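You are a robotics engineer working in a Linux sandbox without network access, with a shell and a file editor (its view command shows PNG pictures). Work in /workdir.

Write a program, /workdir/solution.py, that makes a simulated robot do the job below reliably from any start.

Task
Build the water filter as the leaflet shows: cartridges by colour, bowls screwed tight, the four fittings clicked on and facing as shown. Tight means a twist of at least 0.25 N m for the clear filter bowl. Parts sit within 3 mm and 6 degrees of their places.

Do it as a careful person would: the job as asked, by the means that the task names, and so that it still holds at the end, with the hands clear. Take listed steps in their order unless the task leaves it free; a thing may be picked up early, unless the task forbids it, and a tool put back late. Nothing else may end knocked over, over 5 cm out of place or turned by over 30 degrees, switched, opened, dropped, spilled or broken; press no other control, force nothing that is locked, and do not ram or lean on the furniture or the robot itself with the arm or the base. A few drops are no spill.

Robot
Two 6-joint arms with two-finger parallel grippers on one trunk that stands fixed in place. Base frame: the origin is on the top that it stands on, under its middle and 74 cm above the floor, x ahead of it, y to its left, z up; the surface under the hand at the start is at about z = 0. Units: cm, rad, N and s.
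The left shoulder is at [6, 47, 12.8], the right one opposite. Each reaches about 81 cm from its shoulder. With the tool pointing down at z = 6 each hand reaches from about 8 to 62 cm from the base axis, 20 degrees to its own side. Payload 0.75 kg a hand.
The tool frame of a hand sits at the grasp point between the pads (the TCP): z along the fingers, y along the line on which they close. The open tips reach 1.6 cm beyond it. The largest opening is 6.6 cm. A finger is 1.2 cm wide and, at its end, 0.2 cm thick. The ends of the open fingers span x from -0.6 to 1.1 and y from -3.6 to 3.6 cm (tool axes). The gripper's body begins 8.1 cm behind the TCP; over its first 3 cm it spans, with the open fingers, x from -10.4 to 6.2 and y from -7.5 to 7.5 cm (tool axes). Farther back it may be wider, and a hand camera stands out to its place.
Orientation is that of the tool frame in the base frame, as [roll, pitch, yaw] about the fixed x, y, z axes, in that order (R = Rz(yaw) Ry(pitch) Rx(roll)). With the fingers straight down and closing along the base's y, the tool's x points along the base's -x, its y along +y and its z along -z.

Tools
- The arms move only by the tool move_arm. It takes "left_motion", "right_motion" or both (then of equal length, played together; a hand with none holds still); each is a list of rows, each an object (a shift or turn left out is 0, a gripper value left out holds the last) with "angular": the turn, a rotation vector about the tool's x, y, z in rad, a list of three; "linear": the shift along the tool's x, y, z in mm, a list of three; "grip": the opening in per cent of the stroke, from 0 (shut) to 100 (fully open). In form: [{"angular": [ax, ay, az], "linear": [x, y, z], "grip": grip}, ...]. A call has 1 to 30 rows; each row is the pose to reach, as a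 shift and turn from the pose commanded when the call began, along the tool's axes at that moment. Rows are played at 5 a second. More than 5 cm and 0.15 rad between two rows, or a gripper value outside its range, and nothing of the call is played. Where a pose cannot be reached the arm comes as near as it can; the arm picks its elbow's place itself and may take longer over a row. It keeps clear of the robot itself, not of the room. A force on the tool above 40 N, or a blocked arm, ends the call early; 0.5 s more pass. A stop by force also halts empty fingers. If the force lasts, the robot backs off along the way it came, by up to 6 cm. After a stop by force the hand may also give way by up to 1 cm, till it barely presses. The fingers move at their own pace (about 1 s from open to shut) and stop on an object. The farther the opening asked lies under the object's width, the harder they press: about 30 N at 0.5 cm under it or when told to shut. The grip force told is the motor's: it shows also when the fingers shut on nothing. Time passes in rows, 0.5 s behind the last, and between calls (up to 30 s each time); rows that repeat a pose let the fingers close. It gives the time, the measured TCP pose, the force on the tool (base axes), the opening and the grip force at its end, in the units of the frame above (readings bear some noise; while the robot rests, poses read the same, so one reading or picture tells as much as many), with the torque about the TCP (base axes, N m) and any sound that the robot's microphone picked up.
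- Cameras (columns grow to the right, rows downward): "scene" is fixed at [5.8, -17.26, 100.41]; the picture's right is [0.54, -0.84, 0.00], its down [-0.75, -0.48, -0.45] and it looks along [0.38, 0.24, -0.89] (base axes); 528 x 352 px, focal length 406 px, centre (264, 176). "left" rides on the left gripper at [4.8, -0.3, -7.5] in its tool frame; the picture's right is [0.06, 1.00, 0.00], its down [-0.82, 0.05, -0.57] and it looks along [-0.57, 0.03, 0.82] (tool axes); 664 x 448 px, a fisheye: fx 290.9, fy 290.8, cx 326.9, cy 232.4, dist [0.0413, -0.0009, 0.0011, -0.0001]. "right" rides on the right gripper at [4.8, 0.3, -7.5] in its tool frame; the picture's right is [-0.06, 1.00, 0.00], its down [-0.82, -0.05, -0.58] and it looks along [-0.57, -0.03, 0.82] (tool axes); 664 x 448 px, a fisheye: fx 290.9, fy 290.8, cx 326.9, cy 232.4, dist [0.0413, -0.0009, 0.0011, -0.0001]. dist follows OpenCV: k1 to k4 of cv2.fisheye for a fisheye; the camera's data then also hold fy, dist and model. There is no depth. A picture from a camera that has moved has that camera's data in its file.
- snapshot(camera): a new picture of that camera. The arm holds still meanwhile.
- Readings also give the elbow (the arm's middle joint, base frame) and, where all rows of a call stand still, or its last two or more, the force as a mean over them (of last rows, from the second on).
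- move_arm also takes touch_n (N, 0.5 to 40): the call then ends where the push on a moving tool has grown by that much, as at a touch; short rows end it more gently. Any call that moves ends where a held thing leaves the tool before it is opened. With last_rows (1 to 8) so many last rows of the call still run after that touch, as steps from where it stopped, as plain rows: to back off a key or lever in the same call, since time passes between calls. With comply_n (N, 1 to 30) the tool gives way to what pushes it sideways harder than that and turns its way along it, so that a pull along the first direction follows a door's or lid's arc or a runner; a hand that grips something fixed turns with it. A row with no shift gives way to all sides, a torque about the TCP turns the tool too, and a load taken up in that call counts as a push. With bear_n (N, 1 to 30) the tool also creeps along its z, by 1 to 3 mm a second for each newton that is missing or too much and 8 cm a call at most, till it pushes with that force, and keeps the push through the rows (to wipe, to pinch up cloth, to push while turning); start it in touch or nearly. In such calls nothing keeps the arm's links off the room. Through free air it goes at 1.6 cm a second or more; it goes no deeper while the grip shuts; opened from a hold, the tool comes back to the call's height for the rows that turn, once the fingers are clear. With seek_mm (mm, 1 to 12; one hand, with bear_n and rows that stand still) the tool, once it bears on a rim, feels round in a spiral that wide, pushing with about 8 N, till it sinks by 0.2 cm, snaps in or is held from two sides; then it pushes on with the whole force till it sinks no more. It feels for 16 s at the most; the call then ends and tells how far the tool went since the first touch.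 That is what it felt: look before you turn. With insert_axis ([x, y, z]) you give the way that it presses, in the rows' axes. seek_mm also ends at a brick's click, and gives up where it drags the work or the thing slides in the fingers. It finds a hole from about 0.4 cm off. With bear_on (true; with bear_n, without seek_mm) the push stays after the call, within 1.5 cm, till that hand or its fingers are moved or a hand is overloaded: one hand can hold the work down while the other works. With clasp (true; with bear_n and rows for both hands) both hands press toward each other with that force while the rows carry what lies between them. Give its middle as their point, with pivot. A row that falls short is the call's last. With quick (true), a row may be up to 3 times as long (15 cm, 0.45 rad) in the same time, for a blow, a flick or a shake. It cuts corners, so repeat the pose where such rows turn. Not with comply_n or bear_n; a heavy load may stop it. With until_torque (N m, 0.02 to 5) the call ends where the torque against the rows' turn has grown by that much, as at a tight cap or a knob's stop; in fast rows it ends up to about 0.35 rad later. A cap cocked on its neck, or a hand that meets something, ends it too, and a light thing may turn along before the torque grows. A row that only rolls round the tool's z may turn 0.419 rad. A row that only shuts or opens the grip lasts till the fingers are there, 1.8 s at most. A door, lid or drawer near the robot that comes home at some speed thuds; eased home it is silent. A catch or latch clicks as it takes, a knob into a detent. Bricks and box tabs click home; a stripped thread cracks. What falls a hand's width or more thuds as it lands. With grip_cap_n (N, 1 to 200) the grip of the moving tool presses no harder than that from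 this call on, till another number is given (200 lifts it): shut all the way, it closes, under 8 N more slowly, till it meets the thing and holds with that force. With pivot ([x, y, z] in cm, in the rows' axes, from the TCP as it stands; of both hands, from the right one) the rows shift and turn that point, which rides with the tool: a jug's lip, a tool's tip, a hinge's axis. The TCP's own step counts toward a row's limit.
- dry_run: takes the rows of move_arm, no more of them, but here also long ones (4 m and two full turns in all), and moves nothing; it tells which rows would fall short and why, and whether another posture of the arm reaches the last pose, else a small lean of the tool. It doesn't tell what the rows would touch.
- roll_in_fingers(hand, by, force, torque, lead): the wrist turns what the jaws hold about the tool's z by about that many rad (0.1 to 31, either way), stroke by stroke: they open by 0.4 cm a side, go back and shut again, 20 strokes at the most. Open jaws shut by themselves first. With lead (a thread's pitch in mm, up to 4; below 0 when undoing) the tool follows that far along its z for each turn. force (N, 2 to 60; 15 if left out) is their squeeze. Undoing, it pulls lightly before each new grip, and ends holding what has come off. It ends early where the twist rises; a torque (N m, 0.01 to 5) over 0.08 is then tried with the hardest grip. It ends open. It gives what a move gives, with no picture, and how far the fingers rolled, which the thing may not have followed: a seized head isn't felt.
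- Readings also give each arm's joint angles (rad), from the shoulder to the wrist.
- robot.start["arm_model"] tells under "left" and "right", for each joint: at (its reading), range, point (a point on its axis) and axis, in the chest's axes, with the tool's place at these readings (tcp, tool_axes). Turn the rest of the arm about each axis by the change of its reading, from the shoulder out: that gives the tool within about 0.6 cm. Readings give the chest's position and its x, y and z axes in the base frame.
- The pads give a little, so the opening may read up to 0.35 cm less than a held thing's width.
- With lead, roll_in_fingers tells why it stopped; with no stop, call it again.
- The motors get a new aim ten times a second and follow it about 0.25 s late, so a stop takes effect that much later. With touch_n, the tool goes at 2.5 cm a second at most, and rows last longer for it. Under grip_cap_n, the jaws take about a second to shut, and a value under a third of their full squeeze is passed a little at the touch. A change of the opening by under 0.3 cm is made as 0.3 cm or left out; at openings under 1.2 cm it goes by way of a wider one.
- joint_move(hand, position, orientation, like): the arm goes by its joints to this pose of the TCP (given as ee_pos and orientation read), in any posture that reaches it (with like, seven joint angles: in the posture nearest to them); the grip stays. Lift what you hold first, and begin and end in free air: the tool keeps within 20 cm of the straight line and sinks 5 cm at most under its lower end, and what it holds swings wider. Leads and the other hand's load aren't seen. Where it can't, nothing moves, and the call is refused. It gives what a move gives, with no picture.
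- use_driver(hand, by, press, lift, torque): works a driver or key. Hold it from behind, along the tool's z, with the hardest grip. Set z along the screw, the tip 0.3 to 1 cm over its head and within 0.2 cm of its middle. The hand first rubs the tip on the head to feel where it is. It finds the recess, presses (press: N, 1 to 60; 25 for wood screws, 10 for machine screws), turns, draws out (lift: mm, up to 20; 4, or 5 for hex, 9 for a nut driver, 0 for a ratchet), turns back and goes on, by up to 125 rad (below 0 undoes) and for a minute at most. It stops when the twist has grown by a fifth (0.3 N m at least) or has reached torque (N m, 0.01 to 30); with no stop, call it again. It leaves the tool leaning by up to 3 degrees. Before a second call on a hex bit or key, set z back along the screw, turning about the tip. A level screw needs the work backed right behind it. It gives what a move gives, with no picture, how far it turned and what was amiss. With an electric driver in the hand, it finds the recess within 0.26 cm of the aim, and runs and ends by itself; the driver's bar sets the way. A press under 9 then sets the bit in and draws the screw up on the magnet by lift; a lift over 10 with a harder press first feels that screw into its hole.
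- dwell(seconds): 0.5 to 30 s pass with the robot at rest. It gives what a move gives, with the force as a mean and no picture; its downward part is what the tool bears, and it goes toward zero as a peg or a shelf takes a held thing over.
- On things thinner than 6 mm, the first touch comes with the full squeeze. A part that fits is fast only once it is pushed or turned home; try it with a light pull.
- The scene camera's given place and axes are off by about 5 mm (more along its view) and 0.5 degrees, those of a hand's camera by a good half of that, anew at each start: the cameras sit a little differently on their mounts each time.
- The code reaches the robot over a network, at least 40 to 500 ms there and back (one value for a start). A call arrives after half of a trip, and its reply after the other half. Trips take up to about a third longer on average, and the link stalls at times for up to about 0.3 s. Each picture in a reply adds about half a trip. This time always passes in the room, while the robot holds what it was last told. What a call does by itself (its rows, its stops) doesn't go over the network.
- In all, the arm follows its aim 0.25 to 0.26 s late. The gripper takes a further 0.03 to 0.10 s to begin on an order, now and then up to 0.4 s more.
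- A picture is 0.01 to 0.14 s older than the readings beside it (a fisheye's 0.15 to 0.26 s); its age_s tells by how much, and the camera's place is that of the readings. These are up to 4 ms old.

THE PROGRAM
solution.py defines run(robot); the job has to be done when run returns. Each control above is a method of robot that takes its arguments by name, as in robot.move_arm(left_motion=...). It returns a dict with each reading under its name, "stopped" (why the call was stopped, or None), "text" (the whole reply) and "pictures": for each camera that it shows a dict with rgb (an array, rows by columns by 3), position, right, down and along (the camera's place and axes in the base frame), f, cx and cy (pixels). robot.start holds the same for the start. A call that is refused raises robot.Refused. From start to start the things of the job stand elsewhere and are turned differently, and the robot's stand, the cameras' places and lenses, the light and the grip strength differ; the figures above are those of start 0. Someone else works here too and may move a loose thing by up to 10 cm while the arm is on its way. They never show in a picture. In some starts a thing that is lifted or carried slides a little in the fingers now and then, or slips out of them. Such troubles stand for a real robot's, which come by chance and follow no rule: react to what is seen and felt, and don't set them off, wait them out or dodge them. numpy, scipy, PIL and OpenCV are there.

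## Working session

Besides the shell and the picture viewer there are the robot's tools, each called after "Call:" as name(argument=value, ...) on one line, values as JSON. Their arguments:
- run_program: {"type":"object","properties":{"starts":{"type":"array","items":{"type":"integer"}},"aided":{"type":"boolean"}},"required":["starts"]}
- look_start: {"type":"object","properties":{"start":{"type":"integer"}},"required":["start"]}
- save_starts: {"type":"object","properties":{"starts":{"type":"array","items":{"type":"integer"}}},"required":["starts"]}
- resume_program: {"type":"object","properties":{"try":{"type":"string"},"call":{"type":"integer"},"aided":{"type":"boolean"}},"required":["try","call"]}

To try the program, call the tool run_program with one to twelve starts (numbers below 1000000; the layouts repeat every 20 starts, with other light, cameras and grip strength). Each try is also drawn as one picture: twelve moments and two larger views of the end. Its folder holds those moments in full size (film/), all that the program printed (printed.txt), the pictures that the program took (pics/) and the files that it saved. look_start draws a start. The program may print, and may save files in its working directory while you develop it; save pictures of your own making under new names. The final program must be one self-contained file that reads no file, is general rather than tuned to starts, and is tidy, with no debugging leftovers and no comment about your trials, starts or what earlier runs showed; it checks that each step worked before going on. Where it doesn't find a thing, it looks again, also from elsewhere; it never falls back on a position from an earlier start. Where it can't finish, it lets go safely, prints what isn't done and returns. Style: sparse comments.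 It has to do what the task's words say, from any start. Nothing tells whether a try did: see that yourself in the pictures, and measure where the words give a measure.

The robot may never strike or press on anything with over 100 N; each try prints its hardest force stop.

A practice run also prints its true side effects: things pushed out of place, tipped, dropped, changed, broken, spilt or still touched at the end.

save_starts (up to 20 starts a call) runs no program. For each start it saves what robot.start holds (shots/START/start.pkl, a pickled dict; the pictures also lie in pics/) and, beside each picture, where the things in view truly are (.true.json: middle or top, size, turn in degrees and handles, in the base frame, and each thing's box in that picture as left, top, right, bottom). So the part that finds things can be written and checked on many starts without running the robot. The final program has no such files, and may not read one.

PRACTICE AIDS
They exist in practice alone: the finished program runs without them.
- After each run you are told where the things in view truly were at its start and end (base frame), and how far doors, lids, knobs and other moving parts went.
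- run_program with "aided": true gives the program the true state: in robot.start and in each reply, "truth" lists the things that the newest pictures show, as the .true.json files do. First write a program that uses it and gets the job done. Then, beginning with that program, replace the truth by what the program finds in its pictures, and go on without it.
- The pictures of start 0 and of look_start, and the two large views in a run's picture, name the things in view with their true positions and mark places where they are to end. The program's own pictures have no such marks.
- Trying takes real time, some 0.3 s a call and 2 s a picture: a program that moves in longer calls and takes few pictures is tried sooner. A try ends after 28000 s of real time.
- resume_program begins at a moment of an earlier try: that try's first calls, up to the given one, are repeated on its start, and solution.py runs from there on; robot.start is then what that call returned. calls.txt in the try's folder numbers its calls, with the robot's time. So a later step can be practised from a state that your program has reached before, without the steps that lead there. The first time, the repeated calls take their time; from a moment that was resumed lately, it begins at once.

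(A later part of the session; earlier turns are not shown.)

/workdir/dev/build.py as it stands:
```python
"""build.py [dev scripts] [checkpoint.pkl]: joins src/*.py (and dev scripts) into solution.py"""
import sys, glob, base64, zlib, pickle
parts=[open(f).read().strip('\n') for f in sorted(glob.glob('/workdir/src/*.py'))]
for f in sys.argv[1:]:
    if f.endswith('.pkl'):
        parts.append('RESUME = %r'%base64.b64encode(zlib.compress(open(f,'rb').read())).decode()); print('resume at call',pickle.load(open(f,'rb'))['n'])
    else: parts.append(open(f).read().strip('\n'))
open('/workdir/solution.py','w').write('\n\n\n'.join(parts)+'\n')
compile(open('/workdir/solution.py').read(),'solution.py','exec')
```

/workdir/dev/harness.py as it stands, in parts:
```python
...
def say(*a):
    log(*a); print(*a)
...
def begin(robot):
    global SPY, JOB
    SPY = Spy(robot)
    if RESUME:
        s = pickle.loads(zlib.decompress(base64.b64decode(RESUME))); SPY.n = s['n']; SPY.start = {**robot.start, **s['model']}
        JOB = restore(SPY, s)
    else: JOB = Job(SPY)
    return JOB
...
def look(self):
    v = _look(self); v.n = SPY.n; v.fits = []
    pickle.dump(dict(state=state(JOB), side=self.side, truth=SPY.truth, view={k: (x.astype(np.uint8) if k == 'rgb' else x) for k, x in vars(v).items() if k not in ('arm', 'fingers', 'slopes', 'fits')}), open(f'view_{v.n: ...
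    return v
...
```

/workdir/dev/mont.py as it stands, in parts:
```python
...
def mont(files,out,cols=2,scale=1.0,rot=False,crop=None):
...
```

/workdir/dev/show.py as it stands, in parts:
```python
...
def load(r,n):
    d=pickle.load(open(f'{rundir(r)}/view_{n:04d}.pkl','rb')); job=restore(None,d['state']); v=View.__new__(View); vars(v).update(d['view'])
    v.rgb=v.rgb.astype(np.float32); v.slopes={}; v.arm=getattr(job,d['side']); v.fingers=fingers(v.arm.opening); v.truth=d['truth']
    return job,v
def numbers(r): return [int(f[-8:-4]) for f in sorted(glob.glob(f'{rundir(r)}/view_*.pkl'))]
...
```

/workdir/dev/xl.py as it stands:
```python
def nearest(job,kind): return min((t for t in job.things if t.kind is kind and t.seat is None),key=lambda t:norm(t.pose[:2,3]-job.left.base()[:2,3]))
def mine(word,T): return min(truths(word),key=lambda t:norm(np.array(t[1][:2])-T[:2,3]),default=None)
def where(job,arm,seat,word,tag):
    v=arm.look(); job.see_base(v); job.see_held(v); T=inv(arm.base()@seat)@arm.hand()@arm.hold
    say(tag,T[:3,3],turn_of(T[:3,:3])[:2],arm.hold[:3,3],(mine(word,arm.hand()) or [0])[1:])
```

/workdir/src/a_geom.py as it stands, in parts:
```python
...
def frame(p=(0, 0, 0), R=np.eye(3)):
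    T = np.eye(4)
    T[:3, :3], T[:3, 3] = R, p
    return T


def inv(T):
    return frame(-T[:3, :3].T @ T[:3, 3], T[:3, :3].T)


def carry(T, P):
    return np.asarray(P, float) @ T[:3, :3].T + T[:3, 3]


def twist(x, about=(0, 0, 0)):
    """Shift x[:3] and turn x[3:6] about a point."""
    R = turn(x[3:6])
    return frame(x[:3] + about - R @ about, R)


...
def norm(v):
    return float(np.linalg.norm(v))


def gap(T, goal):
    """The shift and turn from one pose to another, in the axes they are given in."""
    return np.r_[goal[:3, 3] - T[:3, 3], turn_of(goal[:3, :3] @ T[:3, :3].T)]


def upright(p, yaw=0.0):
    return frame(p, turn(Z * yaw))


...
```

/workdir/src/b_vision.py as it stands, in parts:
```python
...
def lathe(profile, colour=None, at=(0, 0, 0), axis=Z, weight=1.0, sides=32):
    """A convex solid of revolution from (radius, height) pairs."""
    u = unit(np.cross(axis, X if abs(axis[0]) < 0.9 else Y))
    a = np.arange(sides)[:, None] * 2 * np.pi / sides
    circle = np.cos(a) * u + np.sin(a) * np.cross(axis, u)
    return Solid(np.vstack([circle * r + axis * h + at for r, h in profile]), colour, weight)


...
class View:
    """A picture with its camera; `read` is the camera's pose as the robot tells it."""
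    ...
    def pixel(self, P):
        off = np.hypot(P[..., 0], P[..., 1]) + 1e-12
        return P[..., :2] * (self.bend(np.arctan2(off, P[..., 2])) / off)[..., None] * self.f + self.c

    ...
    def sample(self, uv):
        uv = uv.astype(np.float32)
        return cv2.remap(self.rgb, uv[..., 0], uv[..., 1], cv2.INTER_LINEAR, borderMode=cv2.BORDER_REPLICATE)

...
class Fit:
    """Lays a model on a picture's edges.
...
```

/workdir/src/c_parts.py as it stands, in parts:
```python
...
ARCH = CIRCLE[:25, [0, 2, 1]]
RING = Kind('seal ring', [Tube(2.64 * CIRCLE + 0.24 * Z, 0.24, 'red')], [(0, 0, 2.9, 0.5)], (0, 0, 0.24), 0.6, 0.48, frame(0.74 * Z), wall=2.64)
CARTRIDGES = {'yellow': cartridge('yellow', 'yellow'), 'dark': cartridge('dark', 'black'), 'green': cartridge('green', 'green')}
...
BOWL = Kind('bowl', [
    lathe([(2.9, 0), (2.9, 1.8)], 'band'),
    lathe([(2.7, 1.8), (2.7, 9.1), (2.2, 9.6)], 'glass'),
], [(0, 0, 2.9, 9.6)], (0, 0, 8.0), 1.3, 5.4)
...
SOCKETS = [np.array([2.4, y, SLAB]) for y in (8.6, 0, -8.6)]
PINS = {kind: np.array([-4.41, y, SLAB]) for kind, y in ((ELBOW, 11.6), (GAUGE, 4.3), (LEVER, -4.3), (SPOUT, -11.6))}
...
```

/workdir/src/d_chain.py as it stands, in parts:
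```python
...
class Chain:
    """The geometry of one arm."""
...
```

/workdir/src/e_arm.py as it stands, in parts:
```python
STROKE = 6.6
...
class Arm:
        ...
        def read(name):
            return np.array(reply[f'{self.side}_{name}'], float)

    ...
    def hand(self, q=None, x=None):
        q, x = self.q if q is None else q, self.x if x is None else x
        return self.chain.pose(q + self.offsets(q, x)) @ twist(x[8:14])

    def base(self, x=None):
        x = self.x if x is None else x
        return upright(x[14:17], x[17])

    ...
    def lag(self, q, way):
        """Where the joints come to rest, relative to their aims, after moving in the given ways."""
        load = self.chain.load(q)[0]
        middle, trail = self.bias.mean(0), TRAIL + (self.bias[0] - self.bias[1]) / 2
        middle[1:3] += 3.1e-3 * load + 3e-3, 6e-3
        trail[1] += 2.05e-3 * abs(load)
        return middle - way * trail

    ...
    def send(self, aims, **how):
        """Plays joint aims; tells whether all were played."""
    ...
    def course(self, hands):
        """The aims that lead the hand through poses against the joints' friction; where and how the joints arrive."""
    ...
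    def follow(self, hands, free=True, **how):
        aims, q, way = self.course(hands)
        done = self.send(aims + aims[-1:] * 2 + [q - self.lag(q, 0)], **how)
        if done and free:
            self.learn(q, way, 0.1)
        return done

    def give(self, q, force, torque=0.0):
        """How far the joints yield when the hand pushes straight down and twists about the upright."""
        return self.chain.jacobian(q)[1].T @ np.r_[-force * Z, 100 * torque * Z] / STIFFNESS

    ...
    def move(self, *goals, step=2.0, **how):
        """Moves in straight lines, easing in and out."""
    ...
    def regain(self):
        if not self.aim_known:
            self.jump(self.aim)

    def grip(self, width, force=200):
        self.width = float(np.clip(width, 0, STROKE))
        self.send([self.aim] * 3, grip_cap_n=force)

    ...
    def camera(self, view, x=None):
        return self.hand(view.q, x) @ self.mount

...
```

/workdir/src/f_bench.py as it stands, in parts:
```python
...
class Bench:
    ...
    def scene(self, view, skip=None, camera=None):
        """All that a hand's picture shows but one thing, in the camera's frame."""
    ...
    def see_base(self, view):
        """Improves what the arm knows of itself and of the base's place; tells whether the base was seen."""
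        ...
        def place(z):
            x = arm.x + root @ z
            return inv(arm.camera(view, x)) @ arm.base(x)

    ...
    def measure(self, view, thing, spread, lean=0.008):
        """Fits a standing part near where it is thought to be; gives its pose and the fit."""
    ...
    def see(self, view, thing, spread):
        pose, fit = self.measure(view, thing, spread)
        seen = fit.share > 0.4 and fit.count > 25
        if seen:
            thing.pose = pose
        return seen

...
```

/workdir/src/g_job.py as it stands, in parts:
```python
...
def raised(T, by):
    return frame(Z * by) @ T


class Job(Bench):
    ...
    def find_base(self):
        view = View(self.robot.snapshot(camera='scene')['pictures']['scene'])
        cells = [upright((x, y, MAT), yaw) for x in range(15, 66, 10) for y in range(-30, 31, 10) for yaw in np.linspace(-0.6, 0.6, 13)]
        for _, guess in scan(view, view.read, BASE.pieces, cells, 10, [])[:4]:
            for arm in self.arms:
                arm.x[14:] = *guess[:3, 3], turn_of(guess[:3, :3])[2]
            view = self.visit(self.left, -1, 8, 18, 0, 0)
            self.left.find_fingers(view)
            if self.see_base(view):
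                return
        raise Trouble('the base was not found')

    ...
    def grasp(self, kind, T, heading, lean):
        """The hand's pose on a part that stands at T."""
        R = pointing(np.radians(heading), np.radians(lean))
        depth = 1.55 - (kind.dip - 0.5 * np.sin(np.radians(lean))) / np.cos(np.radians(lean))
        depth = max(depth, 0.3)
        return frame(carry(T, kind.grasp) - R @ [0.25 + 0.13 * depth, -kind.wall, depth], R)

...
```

```bash
cd /workdir && python3 - <<'E'
p='src/c_parts.py'; s=open(p).read()
s=s.replace("lathe([(2.9, 0), (2.9, 1.8)], 'band')","lathe([(2.9, 0), (2.9, 2.0)], 'band', sides=48)")
s=s.replace("lathe([(2.7, 1.8), (2.7, 9.1), (2.2, 9.6)], 'glass')","lathe([(2.75, 2.0), (2.7, 9.03), (2.4, 9.51), (1.7, 9.72)], 'glass', sides=48)")
s=s.replace("(0, 0, 0.24), 0.6, 0.48","(0, 0, 0.24), 0.7, 0.48")
open(p,'w').write(s)
p='src/f_bench.py'; s=open(p).read()
s=s.replace("fit.share > 0.4 and","fit.share > 0.55 and")
open(p,'w').write(s)
E
cat > /tmp/b2.py <<'E'
import sys; sys.path.insert(0,'/workdir/dev')
from show import *
for n in numbers(20)[1:]:
    job,v=load(20,n); arm=v.arm; job.see_base(v); seat=frame(SOCKETS[2])
    for t in job.things:
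        if t.kind is not BOWL: continue
        if t is arm.held:
            o=job.scene(v,t); sp=0.25*np.array([1, 0.4, 1, 0.12, 0.3, 0.12])
            f=Fit(v,BOWL.pieces,lambda x: inv(arm.mount)@twist(x*sp)@arm.hold,6,lambda T:o); T=inv(arm.base()@seat)@arm.camera(v)@f.place(f.x)
            print(n,'held',round(f.share,2),T[:3,3],T[:2,2])
        elif t.seat is not None or n<345:
            p,f=job.measure(v,t,0.3,0.02); print(n,round(f.share,2),round(f.count),(inv(arm.base()@seat)@p)[:3,3],p[:2,2])
E
python3 /tmp/b2.py
```

```text
338 0.86 64 [  0.57 -21.4   -2.53] [0. 0.]
338 0.88 88 [ -8.42 -24.95  -2.65] [ 0. -0.]
340 0.85 81 [  0.59 -21.4   -2.6 ] [-0.    0.01]
340 0.87 102 [ -8.41 -24.93  -2.62] [ 0.01 -0.  ]
340 0.82 143 [ -5.04 -12.79  -2.58] [-0.  0.]
344 0.84 62 [  0.57 -21.37  -2.57] [-0. -0.]
344 0.83 67 [ -8.38 -24.9   -2.59] [0. 0.]
344 0.81 148 [ -5.04 -12.79  -2.61] [-0.  0.]
351 held 0.9 [-0.13 -0.19 10.86] [-0.01  0.01]
354 held 0.93 [-0.07 -0.14  9.94] [-0.01  0.  ]
358 held 0.78 [ 0.13 -0.05  2.38] [-0.03 -0.  ]
363 held 0.77 [-0.02 -0.02  1.15] [-0.  0.]
365 held 0.8 [0.02 0.02 1.17] [ 0. -0.]
367 held 0.76 [-0.01  0.02  1.1 ] [-0.  0.]
373 held 0.72 [-0.01  0.03  1.04] [0. 0.]
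379 held 0.74 [-0.    0.02  0.95] [-0.  0.]
385 held 0.81 [-0.    0.02  0.86] [-0.  0.]
391 held 0.71 [0.01 0.02 0.79] [-0.  0.]
397 held 0.76 [ 0.  -0.   0.7] [-0.    0.01]
403 held 0.74 [0.02 0.   0.61] [-0.    0.01]
409 held 0.67 [ 0.02 -0.01  0.53] [-0.01  0.01]
415 held 0.75 [-0.01 -0.    0.45] [-0.  0.]
421 held 0.73 [-0.04  0.03  0.43] [0. 0.]
425 0.72 127 [-0.06 -0.04  0.36] [0. 0.]
```

```bash
cd /workdir && cat > dev/ck.py <<'E'
"""ck.py RUN CALL: checkpoint from a saved view -> /tmp/ck.pkl"""
import sys,glob,pickle
d=sorted(glob.glob(f'/workdir/runs/{int(sys.argv[1]):03d}_*'))[0]
pickle.dump(pickle.load(open(f'{d}/view_{int(sys.argv[2]):04d}.pkl','rb'))['state'],open('/tmp/ck.pkl','wb'))
E
cat > dev/x1.py <<'E'
def run(robot):
    job = begin(robot); arm=job.right; seat=frame(SOCKETS[2]); put,lean,h=10.9,20,0.45
    arm.send([arm.q-arm.lag(arm.q,0)]*2)
    arm.grip(STROKE); arm.regain()
    arm.follow([job.grasp(BOWL,raised(arm.base()@seat,h),a,lean) for a in np.linspace(put-50,put+50,14)])
    arm.grip(0,20); arm.hold=inv(arm.hand())@raised(arm.base()@seat,h)
    start=arm.hand(); axis=carry(arm.base()@seat,(0,0,0))
    angles=-np.arange(0,116,2.0)
    aims,q,way=arm.course([twist(np.r_[0,0,0,0,0,np.radians(a)],axis)@start for a in angles])
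    aims=[a+arm.give(q,5) for a in aims]
    i=0
    while i<len(angles)-1:
        n=5 if i<20 else 2
        done=arm.send(aims[i+1:i+n+1]+[aims[min(i+n,len(aims)-1)]]*2); i=min(i+n,len(aims)-1)
        r=arm.reply; v=arm.look()
        say(angles[i],np.degrees(gap(start,arm.hand())[5]).round(1),mine('bowl',arm.hand())[1:3],arm.force,arm.torque,r.get('sound') or '',r['stopped'] or '')
        if not done: break
    say(r['text'])
    arm.grip(STROKE); arm.held=None
    arm.move(raised(arm.hand(),4),step=0.8)
E
python3 dev/ck.py 20 415 && python3 dev/build.py dev/harness.py dev/xl.py dev/x1.py /tmp/ck.pkl
```

```text
resume at call 415
```

Call:
resume_program(try="020_start0", call=415, aided=true)

```text
start 0: the program ran to its end; ended at 879 s after 52 calls; force stops 0; side effects: none; picture: runs/021_start0/film.png
truly, at the start (base frame, cm): water filter base middle [40.4, -2.5, 3.3], turned -89.0 degrees; red seal ring middle [26.7, 30.7, 2.0], turned -89.0 degrees; yellow filter cartridge middle [43.3, 23.6, 4.9], turned -89.0 degrees; blue end plug middle [35.2, 30.9, 2.3], turned -89.0 degrees; red seal ring middle [26.8, 23.2, 2.0], turned -89.0 degrees; black filter cartridge middle [43.2, 31.1, 4.9], turned -89.0 degrees; blue end plug middle [35.3, 23.4, 2.3], turned -89.0 degrees; red seal ring middle [27.0, 15.7, 2.0], turned -89.0 degrees; green filter cartridge middle [43.5, 16.1, 4.9], turned -89.0 degrees; blue end plug middle [35.5, 15.9, 2.3], turned -89.0 degrees; clear filter bowl middle [43.8, -22.4, 5.8], turned -89.0 degrees; clear filter bowl middle [44.1, -32.4, 5.8], turned -89.0 degrees; clear filter bowl middle [35.1, -36.1, 5.8], turned -89.0 degrees; grey inlet elbow middle [27.2, 6.0, 2.6], turned -89.0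 degrees; filter gauge middle [27.4, -3.8, 3.7], turned -89.0 degrees; red filter lever middle [27.7, -12.3, 2.5], turned -89.0 degrees
truly, at the end (base frame, cm): water filter base middle [40.4, -2.5, 3.3], turned -89.0 degrees; red seal ring middle [42.6, 6.2, 3.8], turned -87.0 degrees; yellow filter cartridge middle [42.6, 6.2, 7.5], turned -109.0 degrees; blue end plug middle [42.7, 6.2, 11.6], turned -104.0 degrees; red seal ring middle [42.8, -2.4, 3.8], turned -133.0 degrees; black filter cartridge middle [42.8, -2.4, 7.5], turned -124.0 degrees; blue end plug middle [42.8, -2.4, 11.6], turned -129.0 degrees; red seal ring middle [43.0, -11.0, 3.8], turned -148.0 degrees; green filter cartridge middle [42.9, -11.0, 7.5], turned -144.0 degrees; blue end plug middle [43.0, -11.0, 11.6], turned -141.0 degrees; clear filter bowl middle [43.0, -11.0, 8.8], turned 80.0 degrees; clear filter bowl middle [44.1, -32.4, 5.8], turned -89.0 degrees; clear filter bowl middle [35.1, -36.1, 5.8], turned -89.0 degrees; grey inlet elbow middle [27.2, 6.0, 2.6], turned -89.0 degrees; filter gauge middle [27.4, -3.8, 3.7], turned -89.0 degrees; red filter lever middle [27.7, -12.3, 2.5], turned -89.0 degrees
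0) [-9.2 -8.9  2.4] [ 0.41 -0.12  0.04]  
-40.0 -40.5 ([43.0, -11.0, 8.8], 111.0) [-6.4 -9.9  2.3] [ 0.43 -0.17  0.07]  
-44.0 -43.6 ([43.0, -11.0, 8.8], 108.0) [-6.7 -8.6  1.9] [ 0.08 -0.26  0.12]  
-48.0 -48.4 ([43.0, -11.0, 8.8], 103.0) [-5.7 -9.6  2.6] [ 0.48 -0.07  0.11]  
-52.0 -52.4 ([43.0, -11.0, 8.8], 99.0) [-5.9 -9.1  1.8] [ 0.45 -0.15  0.14]  
-56.0 -56.5 ([43.0, -11.0, 8.8], 95.0) [-7.1 -9.8  2.7] [ 0.44 -0.18  0.1 ]  
-60.0 -60.3 ([43.0, -11.0, 8.8], 91.0) [-6.5 -9.8  2.3] [ 0.39 -0.1   0.11]  
-64.0 -64.5 ([43.0, -11.0, 8.8], 87.0) [ -7.5 -11.9   1.7] [ 0.51 -0.15  0.13]  
-68.0 -67.6 ([43.0, -11.0, 8.8], 84.0) [ -6.9 -11.2   2.5] [ 0.43 -0.15  0.3 ]  
-72.0 -70.9 ([43.0, -11.0, 8.8], 83.0) [ -5.8 -11.1   1.3] [ 0.34 -0.13  0.45]  
-76.0 -75.4 ([43.0, -11.0, 8.8], 83.0) [ -7.5 -11.3   2.8] [ 0.29 -0.12  0.37]  
-80.0 -79.5 ([43.0, -11.0, 8.8], 83.0) [-5.6 -8.5  2.3] [ 0.21 -0.2   0.38]  
-84.0 -82.6 ([43.0, -11.0, 8.8], 82.0) [ -6.8 -12.7   1.8] [ 0.49 -0.17  0.75]  
-88.0 -86.1 ([43.0, -11.0, 8.8], 81.0) [ -5.4 -12.1   0.2] [ 0.51 -0.2   0.91]  
-92.0 -90.6 ([43.0, -11.0, 8.8], 81.0) [ -3.9 -11.6  -0.3] [ 0.44 -0.3   0.73]  
-96.0 -95.0 ([43.0, -11.0, 8.8], 81.0) [ -3.8 -12.2   0.6] [ 0.32 -0.17  0.54]  
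-100.0 -99.1 ([43.0, -11.0, 8.8], 81.0) [ -2.9 -13.    0.5] [ 0.24 -0.26  0.65]  
-104.0 -103.0 ([43.0, -11.0, 8.8], 80.0) [ -2.6 -13.1   1. ] [ 0.19 -0.3   0.68]  
-108.0 -108.5 ([43.0, -11.0, 8.8], 80.0) [ -6.3 -19.1   1.8] [ 0.14 -0.27  0.37]  
-112.0 -112.2 ([43.0, -11.0, 8.8], 80.0) [ -6.7 -20.6   1.1] [-0.01 -0.15  0.49]  
-114.0 -114.3 ([43.0, -11.0, 8.8], 80.0) [ -8.  -20.6   1.3] [ 0.1  -0.16  0.52]  
clock: 873.5
left_ee_pos: [24.78, 36.05, 25.13]
left_orientation: [3.128, 0.035, 2.827]
left_wrist_force: [0.6, 0.2, 0.1]
left_mean force: [-0.08, 0.02, -0.06]
left_torque: [-0.01, 0.03, 0.01]
left_opening: 3.15
left_gripper_force: 0.1
left_joint angles: [0.546, -0.485, 0.0, 1.957, -0.021, 1.639, 0.23]
left_elbow: [-1.5, 51.51, 42.09]
right_ee_pos: [43.56, -11.86, 12.23]
right_orientation: [3.133, 0.349, 2.23]
right_wrist_force: [-8.0, -20.6, 1.3]
right_mean force: [-7.85, -21.32, 0.63]
right_torque: [0.1, -0.16, 0.52]
right_opening: 4.97
right_gripper_force: 17.0
right_joint angles: [0.883, 0.628, 0.0, 1.028, -0.342, 1.555, 1.808]
right_elbow: [20.28, -29.72, 33.6]
right joints allow a turn about the tool's z of: [1.222, -4.887]
chest position: [0.0, -0.01, 12.82]
chest axes: [[1.0, 0.0, 0.0001], [0.0, 1.0, 0.0], [-0.0001, 0.0, 1.0]]
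```

```bash
cd /workdir
python3 - <<'E'
import sys; sys.path.insert(0,'/workdir/dev')
from show import *
for s in range(20):
    st=pickle.load(open(f'shots/{s}/start.pkl','rb'))
    d=json.load(open(f'shots/{s}/pics/000_scene.true.json')); T=d['things'] if isinstance(d,dict) else d
    b=next(t for t in T if 'base' in t['name']); B=upright((*b['centre'][:2],1),np.radians(b['yaw']+90))
    L,R=Chain(st,'left').shoulder,Chain(st,'right').shoulder
    S=[carry(B,p) for p in SOCKETS]; P=[carry(B,p) for p in PINS.values()]
    f=lambda a,b: round(norm(a[:2]-b[:2]),1)
    print(s,b['centre'][:2],b['yaw']+90,L,'L:',[f(p,L) for p in S],'R:',[f(p,R) for p in S],'pins',[f(P[0],L),f(P[1],L),f(P[2],R),f(P[3],R)])
E
```

```text
0 [40.4, -2.5] 1.0 [ 6.01 46.99 12.82] L: [54.9, 61.6, 68.8] R: [64.6, 57.8, 51.6] pins [48.3, 54.3, 50.2, 44.6]
1 [34.7, -2.5] -3.0 [ 6.03 47.   12.8 ] L: [51.7, 58.5, 65.8] R: [61.6, 54.2, 47.1] pins [45.2, 51.2, 47.1, 40.7]
2 [39.8, -0.6] 2.0 [ 5.99 47.   12.81] L: [53.0, 59.7, 66.9] R: [65.8, 58.9, 52.6] pins [46.4, 52.4, 51.3, 45.7]
3 [34.3, -3.6] 0.0 [ 6.02 46.99 12.8 ] L: [52.0, 59.2, 66.7] R: [60.4, 53.2, 46.4] pins [45.7, 52.1, 45.8, 39.8]
4 [39.9, 0.3] -2.0 [ 6.   46.99 12.82] L: [52.9, 59.2, 66.0] R: [66.8, 59.6, 52.8] pins [46.0, 51.6, 52.2, 46.2]
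5 [35.9, -3.4] 1.0 [ 6.01 46.98 12.79] L: [52.7, 59.8, 67.3] R: [61.4, 54.3, 47.8] pins [46.4, 52.7, 46.8, 41.0]
6 [39.8, -0.4] -1.0 [ 6.   47.01 12.79] L: [53.2, 59.7, 66.6] R: [66.0, 59.0, 52.3] pins [46.4, 52.2, 51.5, 45.6]
7 [34.7, -3.4] 2.0 [ 6.   47.02 12.81] L: [51.9, 59.2, 66.8] R: [60.7, 53.6, 47.1] pins [45.7, 52.2, 46.1, 40.3]
8 [35.0, -4.5] 2.0 [ 6.02 46.98 12.81] L: [52.9, 60.2, 67.8] R: [59.9, 52.9, 46.5] pins [46.8, 53.3, 45.4, 39.6]
9 [31.4, 0.5] 1.0 [ 6.01 47.   12.79] L: [46.9, 54.1, 61.7] R: [62.6, 55.1, 47.9] pins [40.7, 47.2, 48.0, 41.6]
10 [39.5, 1.4] -1.0 [ 6.02 47.   12.78] L: [51.7, 58.1, 65.0] R: [67.4, 60.2, 53.5] pins [44.8, 50.5, 52.9, 46.8]
11 [39.4, -2.5] 2.0 [ 6.   47.   12.81] L: [54.1, 61.0, 68.3] R: [63.9, 57.2, 51.0] pins [47.6, 53.7, 49.5, 44.0]
12 [35.9, -3.9] 2.0 [ 6.01 46.99 12.78] L: [53.0, 60.2, 67.8] R: [60.9, 53.9, 47.5] pins [46.7, 53.2, 46.4, 40.7]
13 [31.6, 1.0] 0.0 [ 6.   47.01 12.79] L: [46.7, 53.9, 61.4] R: [63.1, 55.6, 48.3] pins [40.4, 46.8, 48.6, 42.1]
14 [39.2, -2.4] -3.0 [ 6.   46.99 12.79] L: [54.5, 61.0, 67.9] R: [64.2, 57.0, 50.2] pins [47.7, 53.4, 49.6, 43.6]
15 [35.2, -3.8] 3.0 [ 6.03 46.98 12.79] L: [52.3, 59.7, 67.3] R: [60.6, 53.6, 47.3] pins [46.2, 52.8, 46.1, 40.4]
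16 [33.8, -3.0] 0.0 [ 6.   47.01 12.8 ] L: [51.3, 58.4, 65.9] R: [60.7, 53.4, 46.5] pins [45.0, 51.3, 46.1, 40.0]
17 [34.5, -5.0] 2.0 [ 6.01 46.98 12.8 ] L: [53.0, 60.4, 68.1] R: [59.2, 52.2, 45.8] pins [46.9, 53.5, 44.7, 39.0]
18 [34.7, -2.8] 2.0 [ 6.03 47.   12.8 ] L: [51.4, 58.6, 66.2] R: [61.2, 54.1, 47.5] pins [45.2, 51.6, 46.7, 40.8]
19 [41.3, -2.3] -1.0 [ 6.01 47.01 12.81] L: [55.6, 62.1, 69.0] R: [65.3, 58.4, 52.1] pins [48.8, 54.6, 50.9, 45.2]
```

```bash
cd /workdir && python3 - <<'E'
import sys; sys.path.insert(0,'/workdir/dev')
from show import *
ims=[]
for s in (0,1,3,9,10,13,17,19):
    st=pickle.load(open(f'shots/{s}/start.pkl','rb')); v=View(st['pictures']['scene'])
    d=json.load(open(f'shots/{s}/pics/000_scene.true.json')); T=d['things'] if isinstance(d,dict) else d
    xs=np.arange(55,-10,-1/6.); ys=np.arange(50,-50,-1/6.)
    P=np.stack(np.broadcast_arrays(xs[:,None],ys[None,:],0.7),-1)
    im=v.sample(v.pixel(carry(inv(v.read),P))).astype(np.uint8).copy()
    for x in range(0,51,10):
        for y in range(-40,41,10): cv2.circle(im,(int((50-y)*6),int((55-x)*6)),2,(255,0,0) if x==0 or y==0 else (0,255,255),-1)
    cv2.putText(im,str(s),(3,14),0,0.5,(255,255,0),1); ims.append(im)
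mont(ims,'/workdir/v/a.png',cols=2)
E
```

```text
(no output)
```

View /workdir/v/a.png

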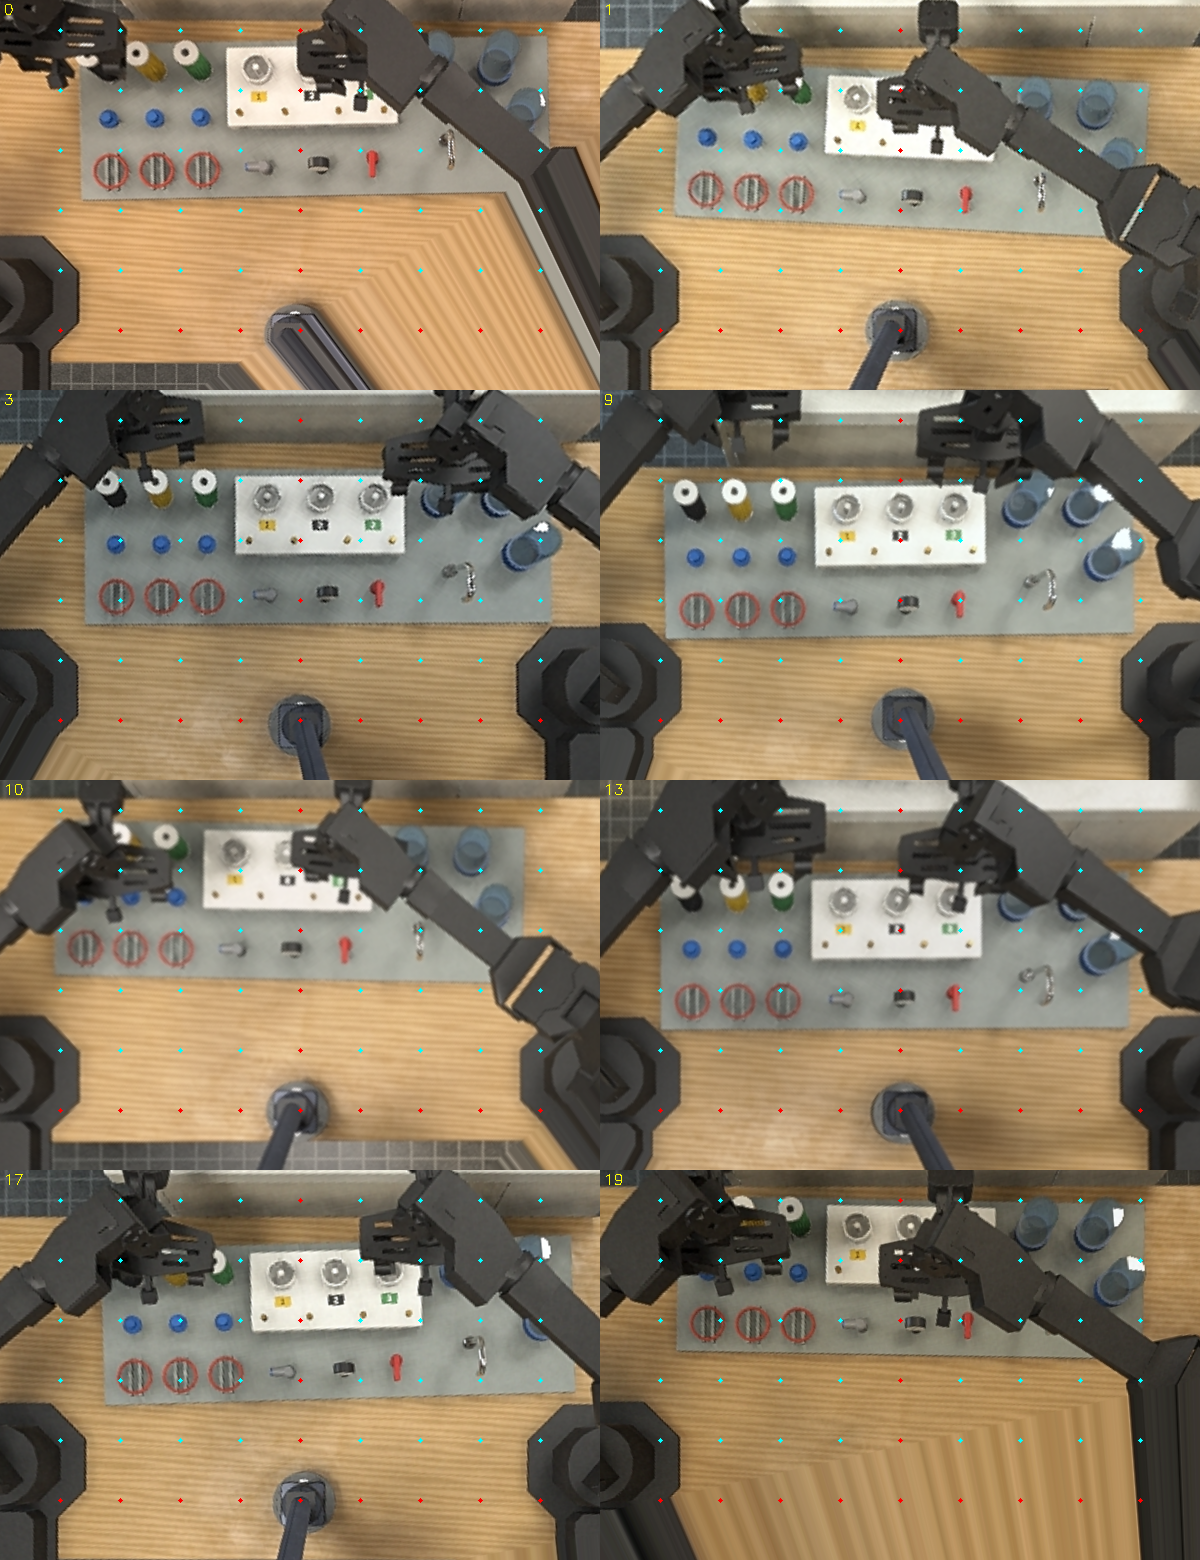

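```bash
cd /workdir && for r in 013 017; do echo "=== $r"; awk '/^def run/,/^RESUME = /' runs/${r}_start0/solution.py | grep -v '^RESUME' | cut -c1-260; cat runs/${r}_start0/printed.txt | cut -c1-200 | head -50; done; cat dev/x2.py
```

```text
=== 013
def run(robot):
    job = begin(robot); job.left.bias*=0
    for k in (2,1,0):
        t=nearest(job,RING); seat=frame(SOCKETS[k])
        arm,lean,take,put=job.plan(t,seat,2.5,[job.left]); say('plan',lean,take,put)
        job.pick(arm,t,take,lean,0,10)
        arm.move(raised(arm.hand(),2.5),step=0.8)
        v=arm.look(); job.see_held(v); say('hold',arm.hold[:3,3],arm.opening)
        job.travel(arm,raised(job.centred(arm,arm.base()@seat,put),3.0))
        goal=job.align(arm,seat,put,1.95,0.05)
        v=arm.look(); job.see_base(v); job.see_held(v); say('before release',(inv(arm.base()@seat)@arm.hand()@arm.hold)[:3,3],mine('ring',arm.hand()))
        arm.grip(1.4); arm.held=None; t.seat=seat
        arm.move(raised(arm.hand(),1.5),step=0.8)
        v=arm.look(); job.see_base(v); say('dropped',mine('ring',arm.hand()))
        R=pointing(np.radians(put),np.radians(lean)); arm.width=4.95
        def straddle(h): return frame(carry(arm.base()@seat,h*Z)-R@[0.7,0,1.55],R)
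        arm.move(straddle(3.0)); v=arm.look(); job.see_base(v); arm.settle(straddle(2.0),0.06,(0.7,0,1.55))
        arm.move(straddle(0.7),step=0.4,free=False)
        v=arm.look(); say('pushed',gap(arm.hand(),straddle(0.7))[:3],mine('ring',arm.hand()))
        arm.width=5.6; arm.move(straddle(4),step=0.8)
        v=arm.look(); job.see_base(v); p,f=job.measure(v,t,0.2,0.05); say('after',(inv(arm.base()@seat)@p)[:3,3],f.share,mine('ring',arm.hand()),truths('base'))
        mark(job,f'ring{k}')


plan 40 0.9361861570901334 -54.063813842909866
hold [ 0.72 -2.61  1.32] 0.46
before release [ 0.   -0.01  1.96] ('red seal ring', [43.0, -11.0, 5.8], -146.0, 0)
dropped ('red seal ring', [43.0, -11.0, 3.8], -146.0, 0)
pushed [-0.03 -0.01  0.17] ('red seal ring', [43.0, -11.0, 3.8], -146.0, 0)
after [ 0.03 -0.01 -0.06] 0.9290780141843972 ('red seal ring', [43.0, -11.0, 3.8], -146.0, 0) [('water filter base', [40.4, -2.5, 3.3], -89.0, 0)]
plan 25 0.976593135685657 -44.023406864314346
hold [ 0.71 -2.63  1.51] 0.44
before release [ 0.01 -0.06  2.11] ('red seal ring', [42.8, -2.4, 6.0], -133.0, 0)
dropped ('red seal ring', [42.8, -2.4, 3.8], -132.0, 0)
pushed [-0.05  0.02  0.25] ('red seal ring', [42.8, -2.4, 3.8], -132.0, 0)
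after [ 0.04  0.02 -0.06] 0.9057971014492754 ('red seal ring', [42.8, -2.4, 3.8], -132.0, 0) [('water filter base', [40.4, -2.5, 3.3], -89.0, 0)]
plan 5 0.9697150042584298 0.9697150042584298
hold [ 0.43 -2.61  1.22] 0.46
before release [ 0.05 -0.01  1.87] ('red seal ring', [42.7, 6.2, 5.7], -87.0, 0)
dropped ('red seal ring', [42.6, 6.2, 3.8], -87.0, 0)
pushed [ 0.08 -0.08  0.37] ('red seal ring', [42.6, 6.2, 3.8], -87.0, 0)
after [ 0.05  0.01 -0.07] 0.8934426229508197 ('red seal ring', [42.6, 6.2, 3.8], -87.0, 0) [('water filter base', [40.4, -2.5, 3.3], -89.0, 0)]
=== 017
def run(robot):
    job = begin(robot)
    for k in (2,1,0):
        kind=list(CARTRIDGES.values())[k]; t=nearest(job,kind); seat=frame(SOCKETS[k])
        arm,lean,take,put=job.plan(t,seat,2.5,[job.left]); say('plan',lean,take,put)
        job.pick(arm,t,take,lean,0,200)
        arm.move(raised(arm.hand(),2.5),step=0.8)
        job.travel(arm,raised(job.centred(arm,arm.base()@seat,put),3.3))
        goal=job.align(arm,seat,put,2.4,0.05)
        arm.move(raised(job.centred(arm,arm.base()@seat,put),1.2),step=0.4,free=False)
        where(job,arm,seat,'cartridge','in')
        for F in (6,12,20):
            arm.press(raised(job.centred(arm,arm.base()@seat,put),0.3 if F==6 else 0),F)
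            where(job,arm,seat,'cartridge',F)
        arm.grip(kind.width+1.6); arm.held=None; t.seat=seat
        arm.move(raised(arm.hand(),4),step=0.8)
        v=arm.look(); job.see_base(v); p,f=job.measure(v,t,0.2,0.02); say('after',(inv(arm.base()@seat)@p)[:3,3],f.share,mine('cartridge',arm.hand()))
        mark(job,f'cart{k}')
    for k in (2,1,0):
        kind=PLUG; t=nearest(job,kind); seat=frame(SOCKETS[k]+(7.8-1.04)*Z)
        arm,lean,take,put=job.plan(t,seat,2.0,[job.left]); say('plan',lean,take,put)
        job.pick(arm,t,take,lean,0,200)
        arm.move(raised(arm.hand(),2.5),step=0.8)
        job.travel(arm,raised(job.centred(arm,arm.base()@seat,put),2.5))
        goal=job.align(arm,seat,put,1.5,0.05)
        arm.move(raised(job.centred(arm,arm.base()@seat,put),0.6),step=0.4,free=False)
        where(job,arm,seat,'plug','in')
        for F in (3,8,15):
            arm.press(raised(job.centred(arm,arm.base()@seat,put),0),F)
            where(job,arm,seat,'plug',F)
        arm.grip(kind.width+1.6); arm.held=None; t.seat=seat
        arm.move(raised(arm.hand(),2),step=0.8)
        v=arm.look(); job.see_base(v); p,f=job.measure(v,t,0.2,0.02); say('after',(inv(arm.base()@seat)@p)[:3,3],f.share,mine('plug',arm.hand()))
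        mark(job,f'plug{k}')


plan 50 0.980489865316519 -54.01951013468348
in [-0.04  0.12  1.12] [0.01 0.01] [5.21 0.07 4.37] ([43.0, -11.0, 8.6], -144.0, 1)
6 [-0.03  0.04  0.65] [0.01 0.03] [5.35 0.06 4.17] ([43.1, -11.1, 8.1], -144.0, 2)
12 [-0.06  0.09  0.57] [ 0.   -0.01] [5.34 0.05 4.2 ] ([43.0, -11.0, 8.1], -144.0, 0)
20 [-0.05  0.04  0.05] [ 0. -0.] [5.3  0.04 4.19] ([43.0, -11.0, 7.5], -144.0, 0)
after [-0.05  0.1   0.05] 0.8218390804597702 ('green filter cartridge', [43.0, -11.0, 7.5], -144.0, 0)
plan 35 1.0055030288367999 -33.9944969711632
in [-0.02 -0.02  1.12] [0.01 0.02] [4.16 0.04 5.29] ([42.9, -2.5, 8.6], -124.0, 1)
6 [-0.01 -0.04  1.11] [-0.    0.01] [4.25 0.04 5.22] ([42.9, -2.5, 8.6], -124.0, 1)
12 [-0.07  0.02  0.1 ] [0.01 0.04] [4.44 0.04 5.05] ([42.9, -2.5, 7.6], -124.0, 2)
20 [-0.06  0.03  0.04] [-0.   -0.01] [4.38 0.03 5.09] ([42.8, -2.4, 7.5], -124.0, 0)
after [-0.07  0.05  0.03] 0.7828571428571428 ('black filter cartridge', [42.8, -2.4, 7.5], -124.0, 0)
plan 15 1.0159478769524064 -18.984052123047594
in [-0.04 -0.03  1.14] [0. 0.] [1.89 0.02 6.22] ([42.6, 6.1, 8.6], -109.0, 0)
6 [-0.09  0.06  0.34] [0.   0.01] [1.94 0.01 6.19] ([42.6, 6.2, 7.8], -109.0, 0)
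12 [-0.09  0.04  0.07] [-0. -0.] [1.96 0.01 6.19] ([42.6, 6.2, 7.6], -109.0, 0)
20 [-0.08  0.04  0.02] [-0.    0.01] [ 1.96 -0.01  6.18] ([42.6, 6.2, 7.5], -109.0, 0)
after [-0.06  0.02 -0.01] 0.8380281690140845 ('yellow filter cartridge', [42.6, 6.2, 7.5], -109.0, 0)
plan 50 1.0637004298181736 -53.93629957018182
in [ 0.07 -0.09  0.83] [0.01 0.  ] [1.88 0.04 2.73] ([43.1, -11.1, 12.4], -142.0, 2)
3 [ 0.02 -0.01  0.71] [-0.   -0.01] [1.88 0.04 2.72] ([43.0, -11.0, 12.2], -141.0, 1)
8 [-0.12  0.1   0.28] [0.01 0.01] [1.93 0.02 2.62] ([43.0, -11.0, 11.8], -142.0, 1)
15 [-0.02 -0.01  0.09] [-0.   -0.02] [1.89 0.03 2.69] ([43.0, -11.0, 11.6], -141.0, 0)
after [-0.06  0.04  0.11] 0.974025974025974 ('blue end plug', [43.0, -11.0, 11.6], -141.0, 0)
plan 35 1.0029711868338431 -38.99702881316615
in [ 0.15 -0.14  0.92] [-0.01 -0.01] [1.62 0.02 2.91] ([43.0, -2.6, 12.4], -129.0, 1)
3 [ 0.14 -0.23  0.57] [-0.   -0.02] [1.62 0.02 2.91] ([43.0, -2.7, 12.1], -129.0, 1)
8 [0.07 0.01 0.29] [-0. -0.] [1.62 0.01 2.91] ([42.9, -2.4, 11.8], -129.0, 0)
15 [-0.03  0.03  0.07] [-0. -0.] [ 1.61 -0.01  2.9 ] ([42.8, -2.4, 11.6], -129.0, 0)
after [-0.04  0.04  0.1 ] 0.987012987012987 ('blue end plug', [42.8, -2.4, 11.6], -129.0, 0)
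plan 20 1.0045749284584211 -13.995425071541579
in [ 0.07 -0.11  0.86] [-0.   -0.01] [1.17 0.02 2.96] ([42.8, 6.1, 12.4], -104.0, 1)
3 [ 0.1  -0.12  0.41] [-0.01 -0.01] [1.16 0.01 2.97] ([42.8, 6.1, 11.9], -104.0, 1)
8 [ 0.05 -0.1   0.38] [-0.01 -0.01] [1.16 0.   2.97] ([42.7, 6.1, 11.9], -104.0, 1)
15 [-0.03  0.02  0.09] [ 0. -0.] [1.15 0.02 2.96] ([42.6, 6.2, 11.6], -104.0, 0)
after [-0.04 -0.    0.12] 0.8974358974358975 ('blue end plug', [42.7, 6.2, 11.6], -104.0, 0)
def run(robot):
    job = begin(robot); arm=job.left; L=[]
    def rec(tag): L.append((tag,arm.aim,arm.q,arm.force,arm.torque,SPY.clock))
    for p,head,lean in (((-1.5,4.3),-20,3),((-1.5,4.3),-40,40),((-1.5,-4.3),0,25)):
        R=pointing(np.radians(head),np.radians(lean)); arm.width=0
        def at(h): return frame(carry(arm.base(),(*p,SLAB+h))-R@[0.75,0,1.55],R)
        job.travel(arm,at(0.5)); arm.take(SPY.dwell(seconds=15)); rec((lean,'free'))
        q0=arm.joints(at(0),arm.q)[0]; _,J=arm.chain.jacobian(q0); soft=J.T@[0,0,-1,0,0,0]/100/np.array([300,235,350,150,150,150])
        for F in (10,18,26):
            arm.send([q0-arm.lag(q0,0)+soft*F*s for s in (0.7,0.85,1,1)]); rec((lean,F)); arm.take(SPY.dwell(seconds=20)); rec((lean,F,'d'))
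            say(lean,F,gap(at(0),arm.hand()),arm.force,arm.torque)
        arm.move(at(2))
    pickle.dump(L,open('L.pkl','wb'))
```

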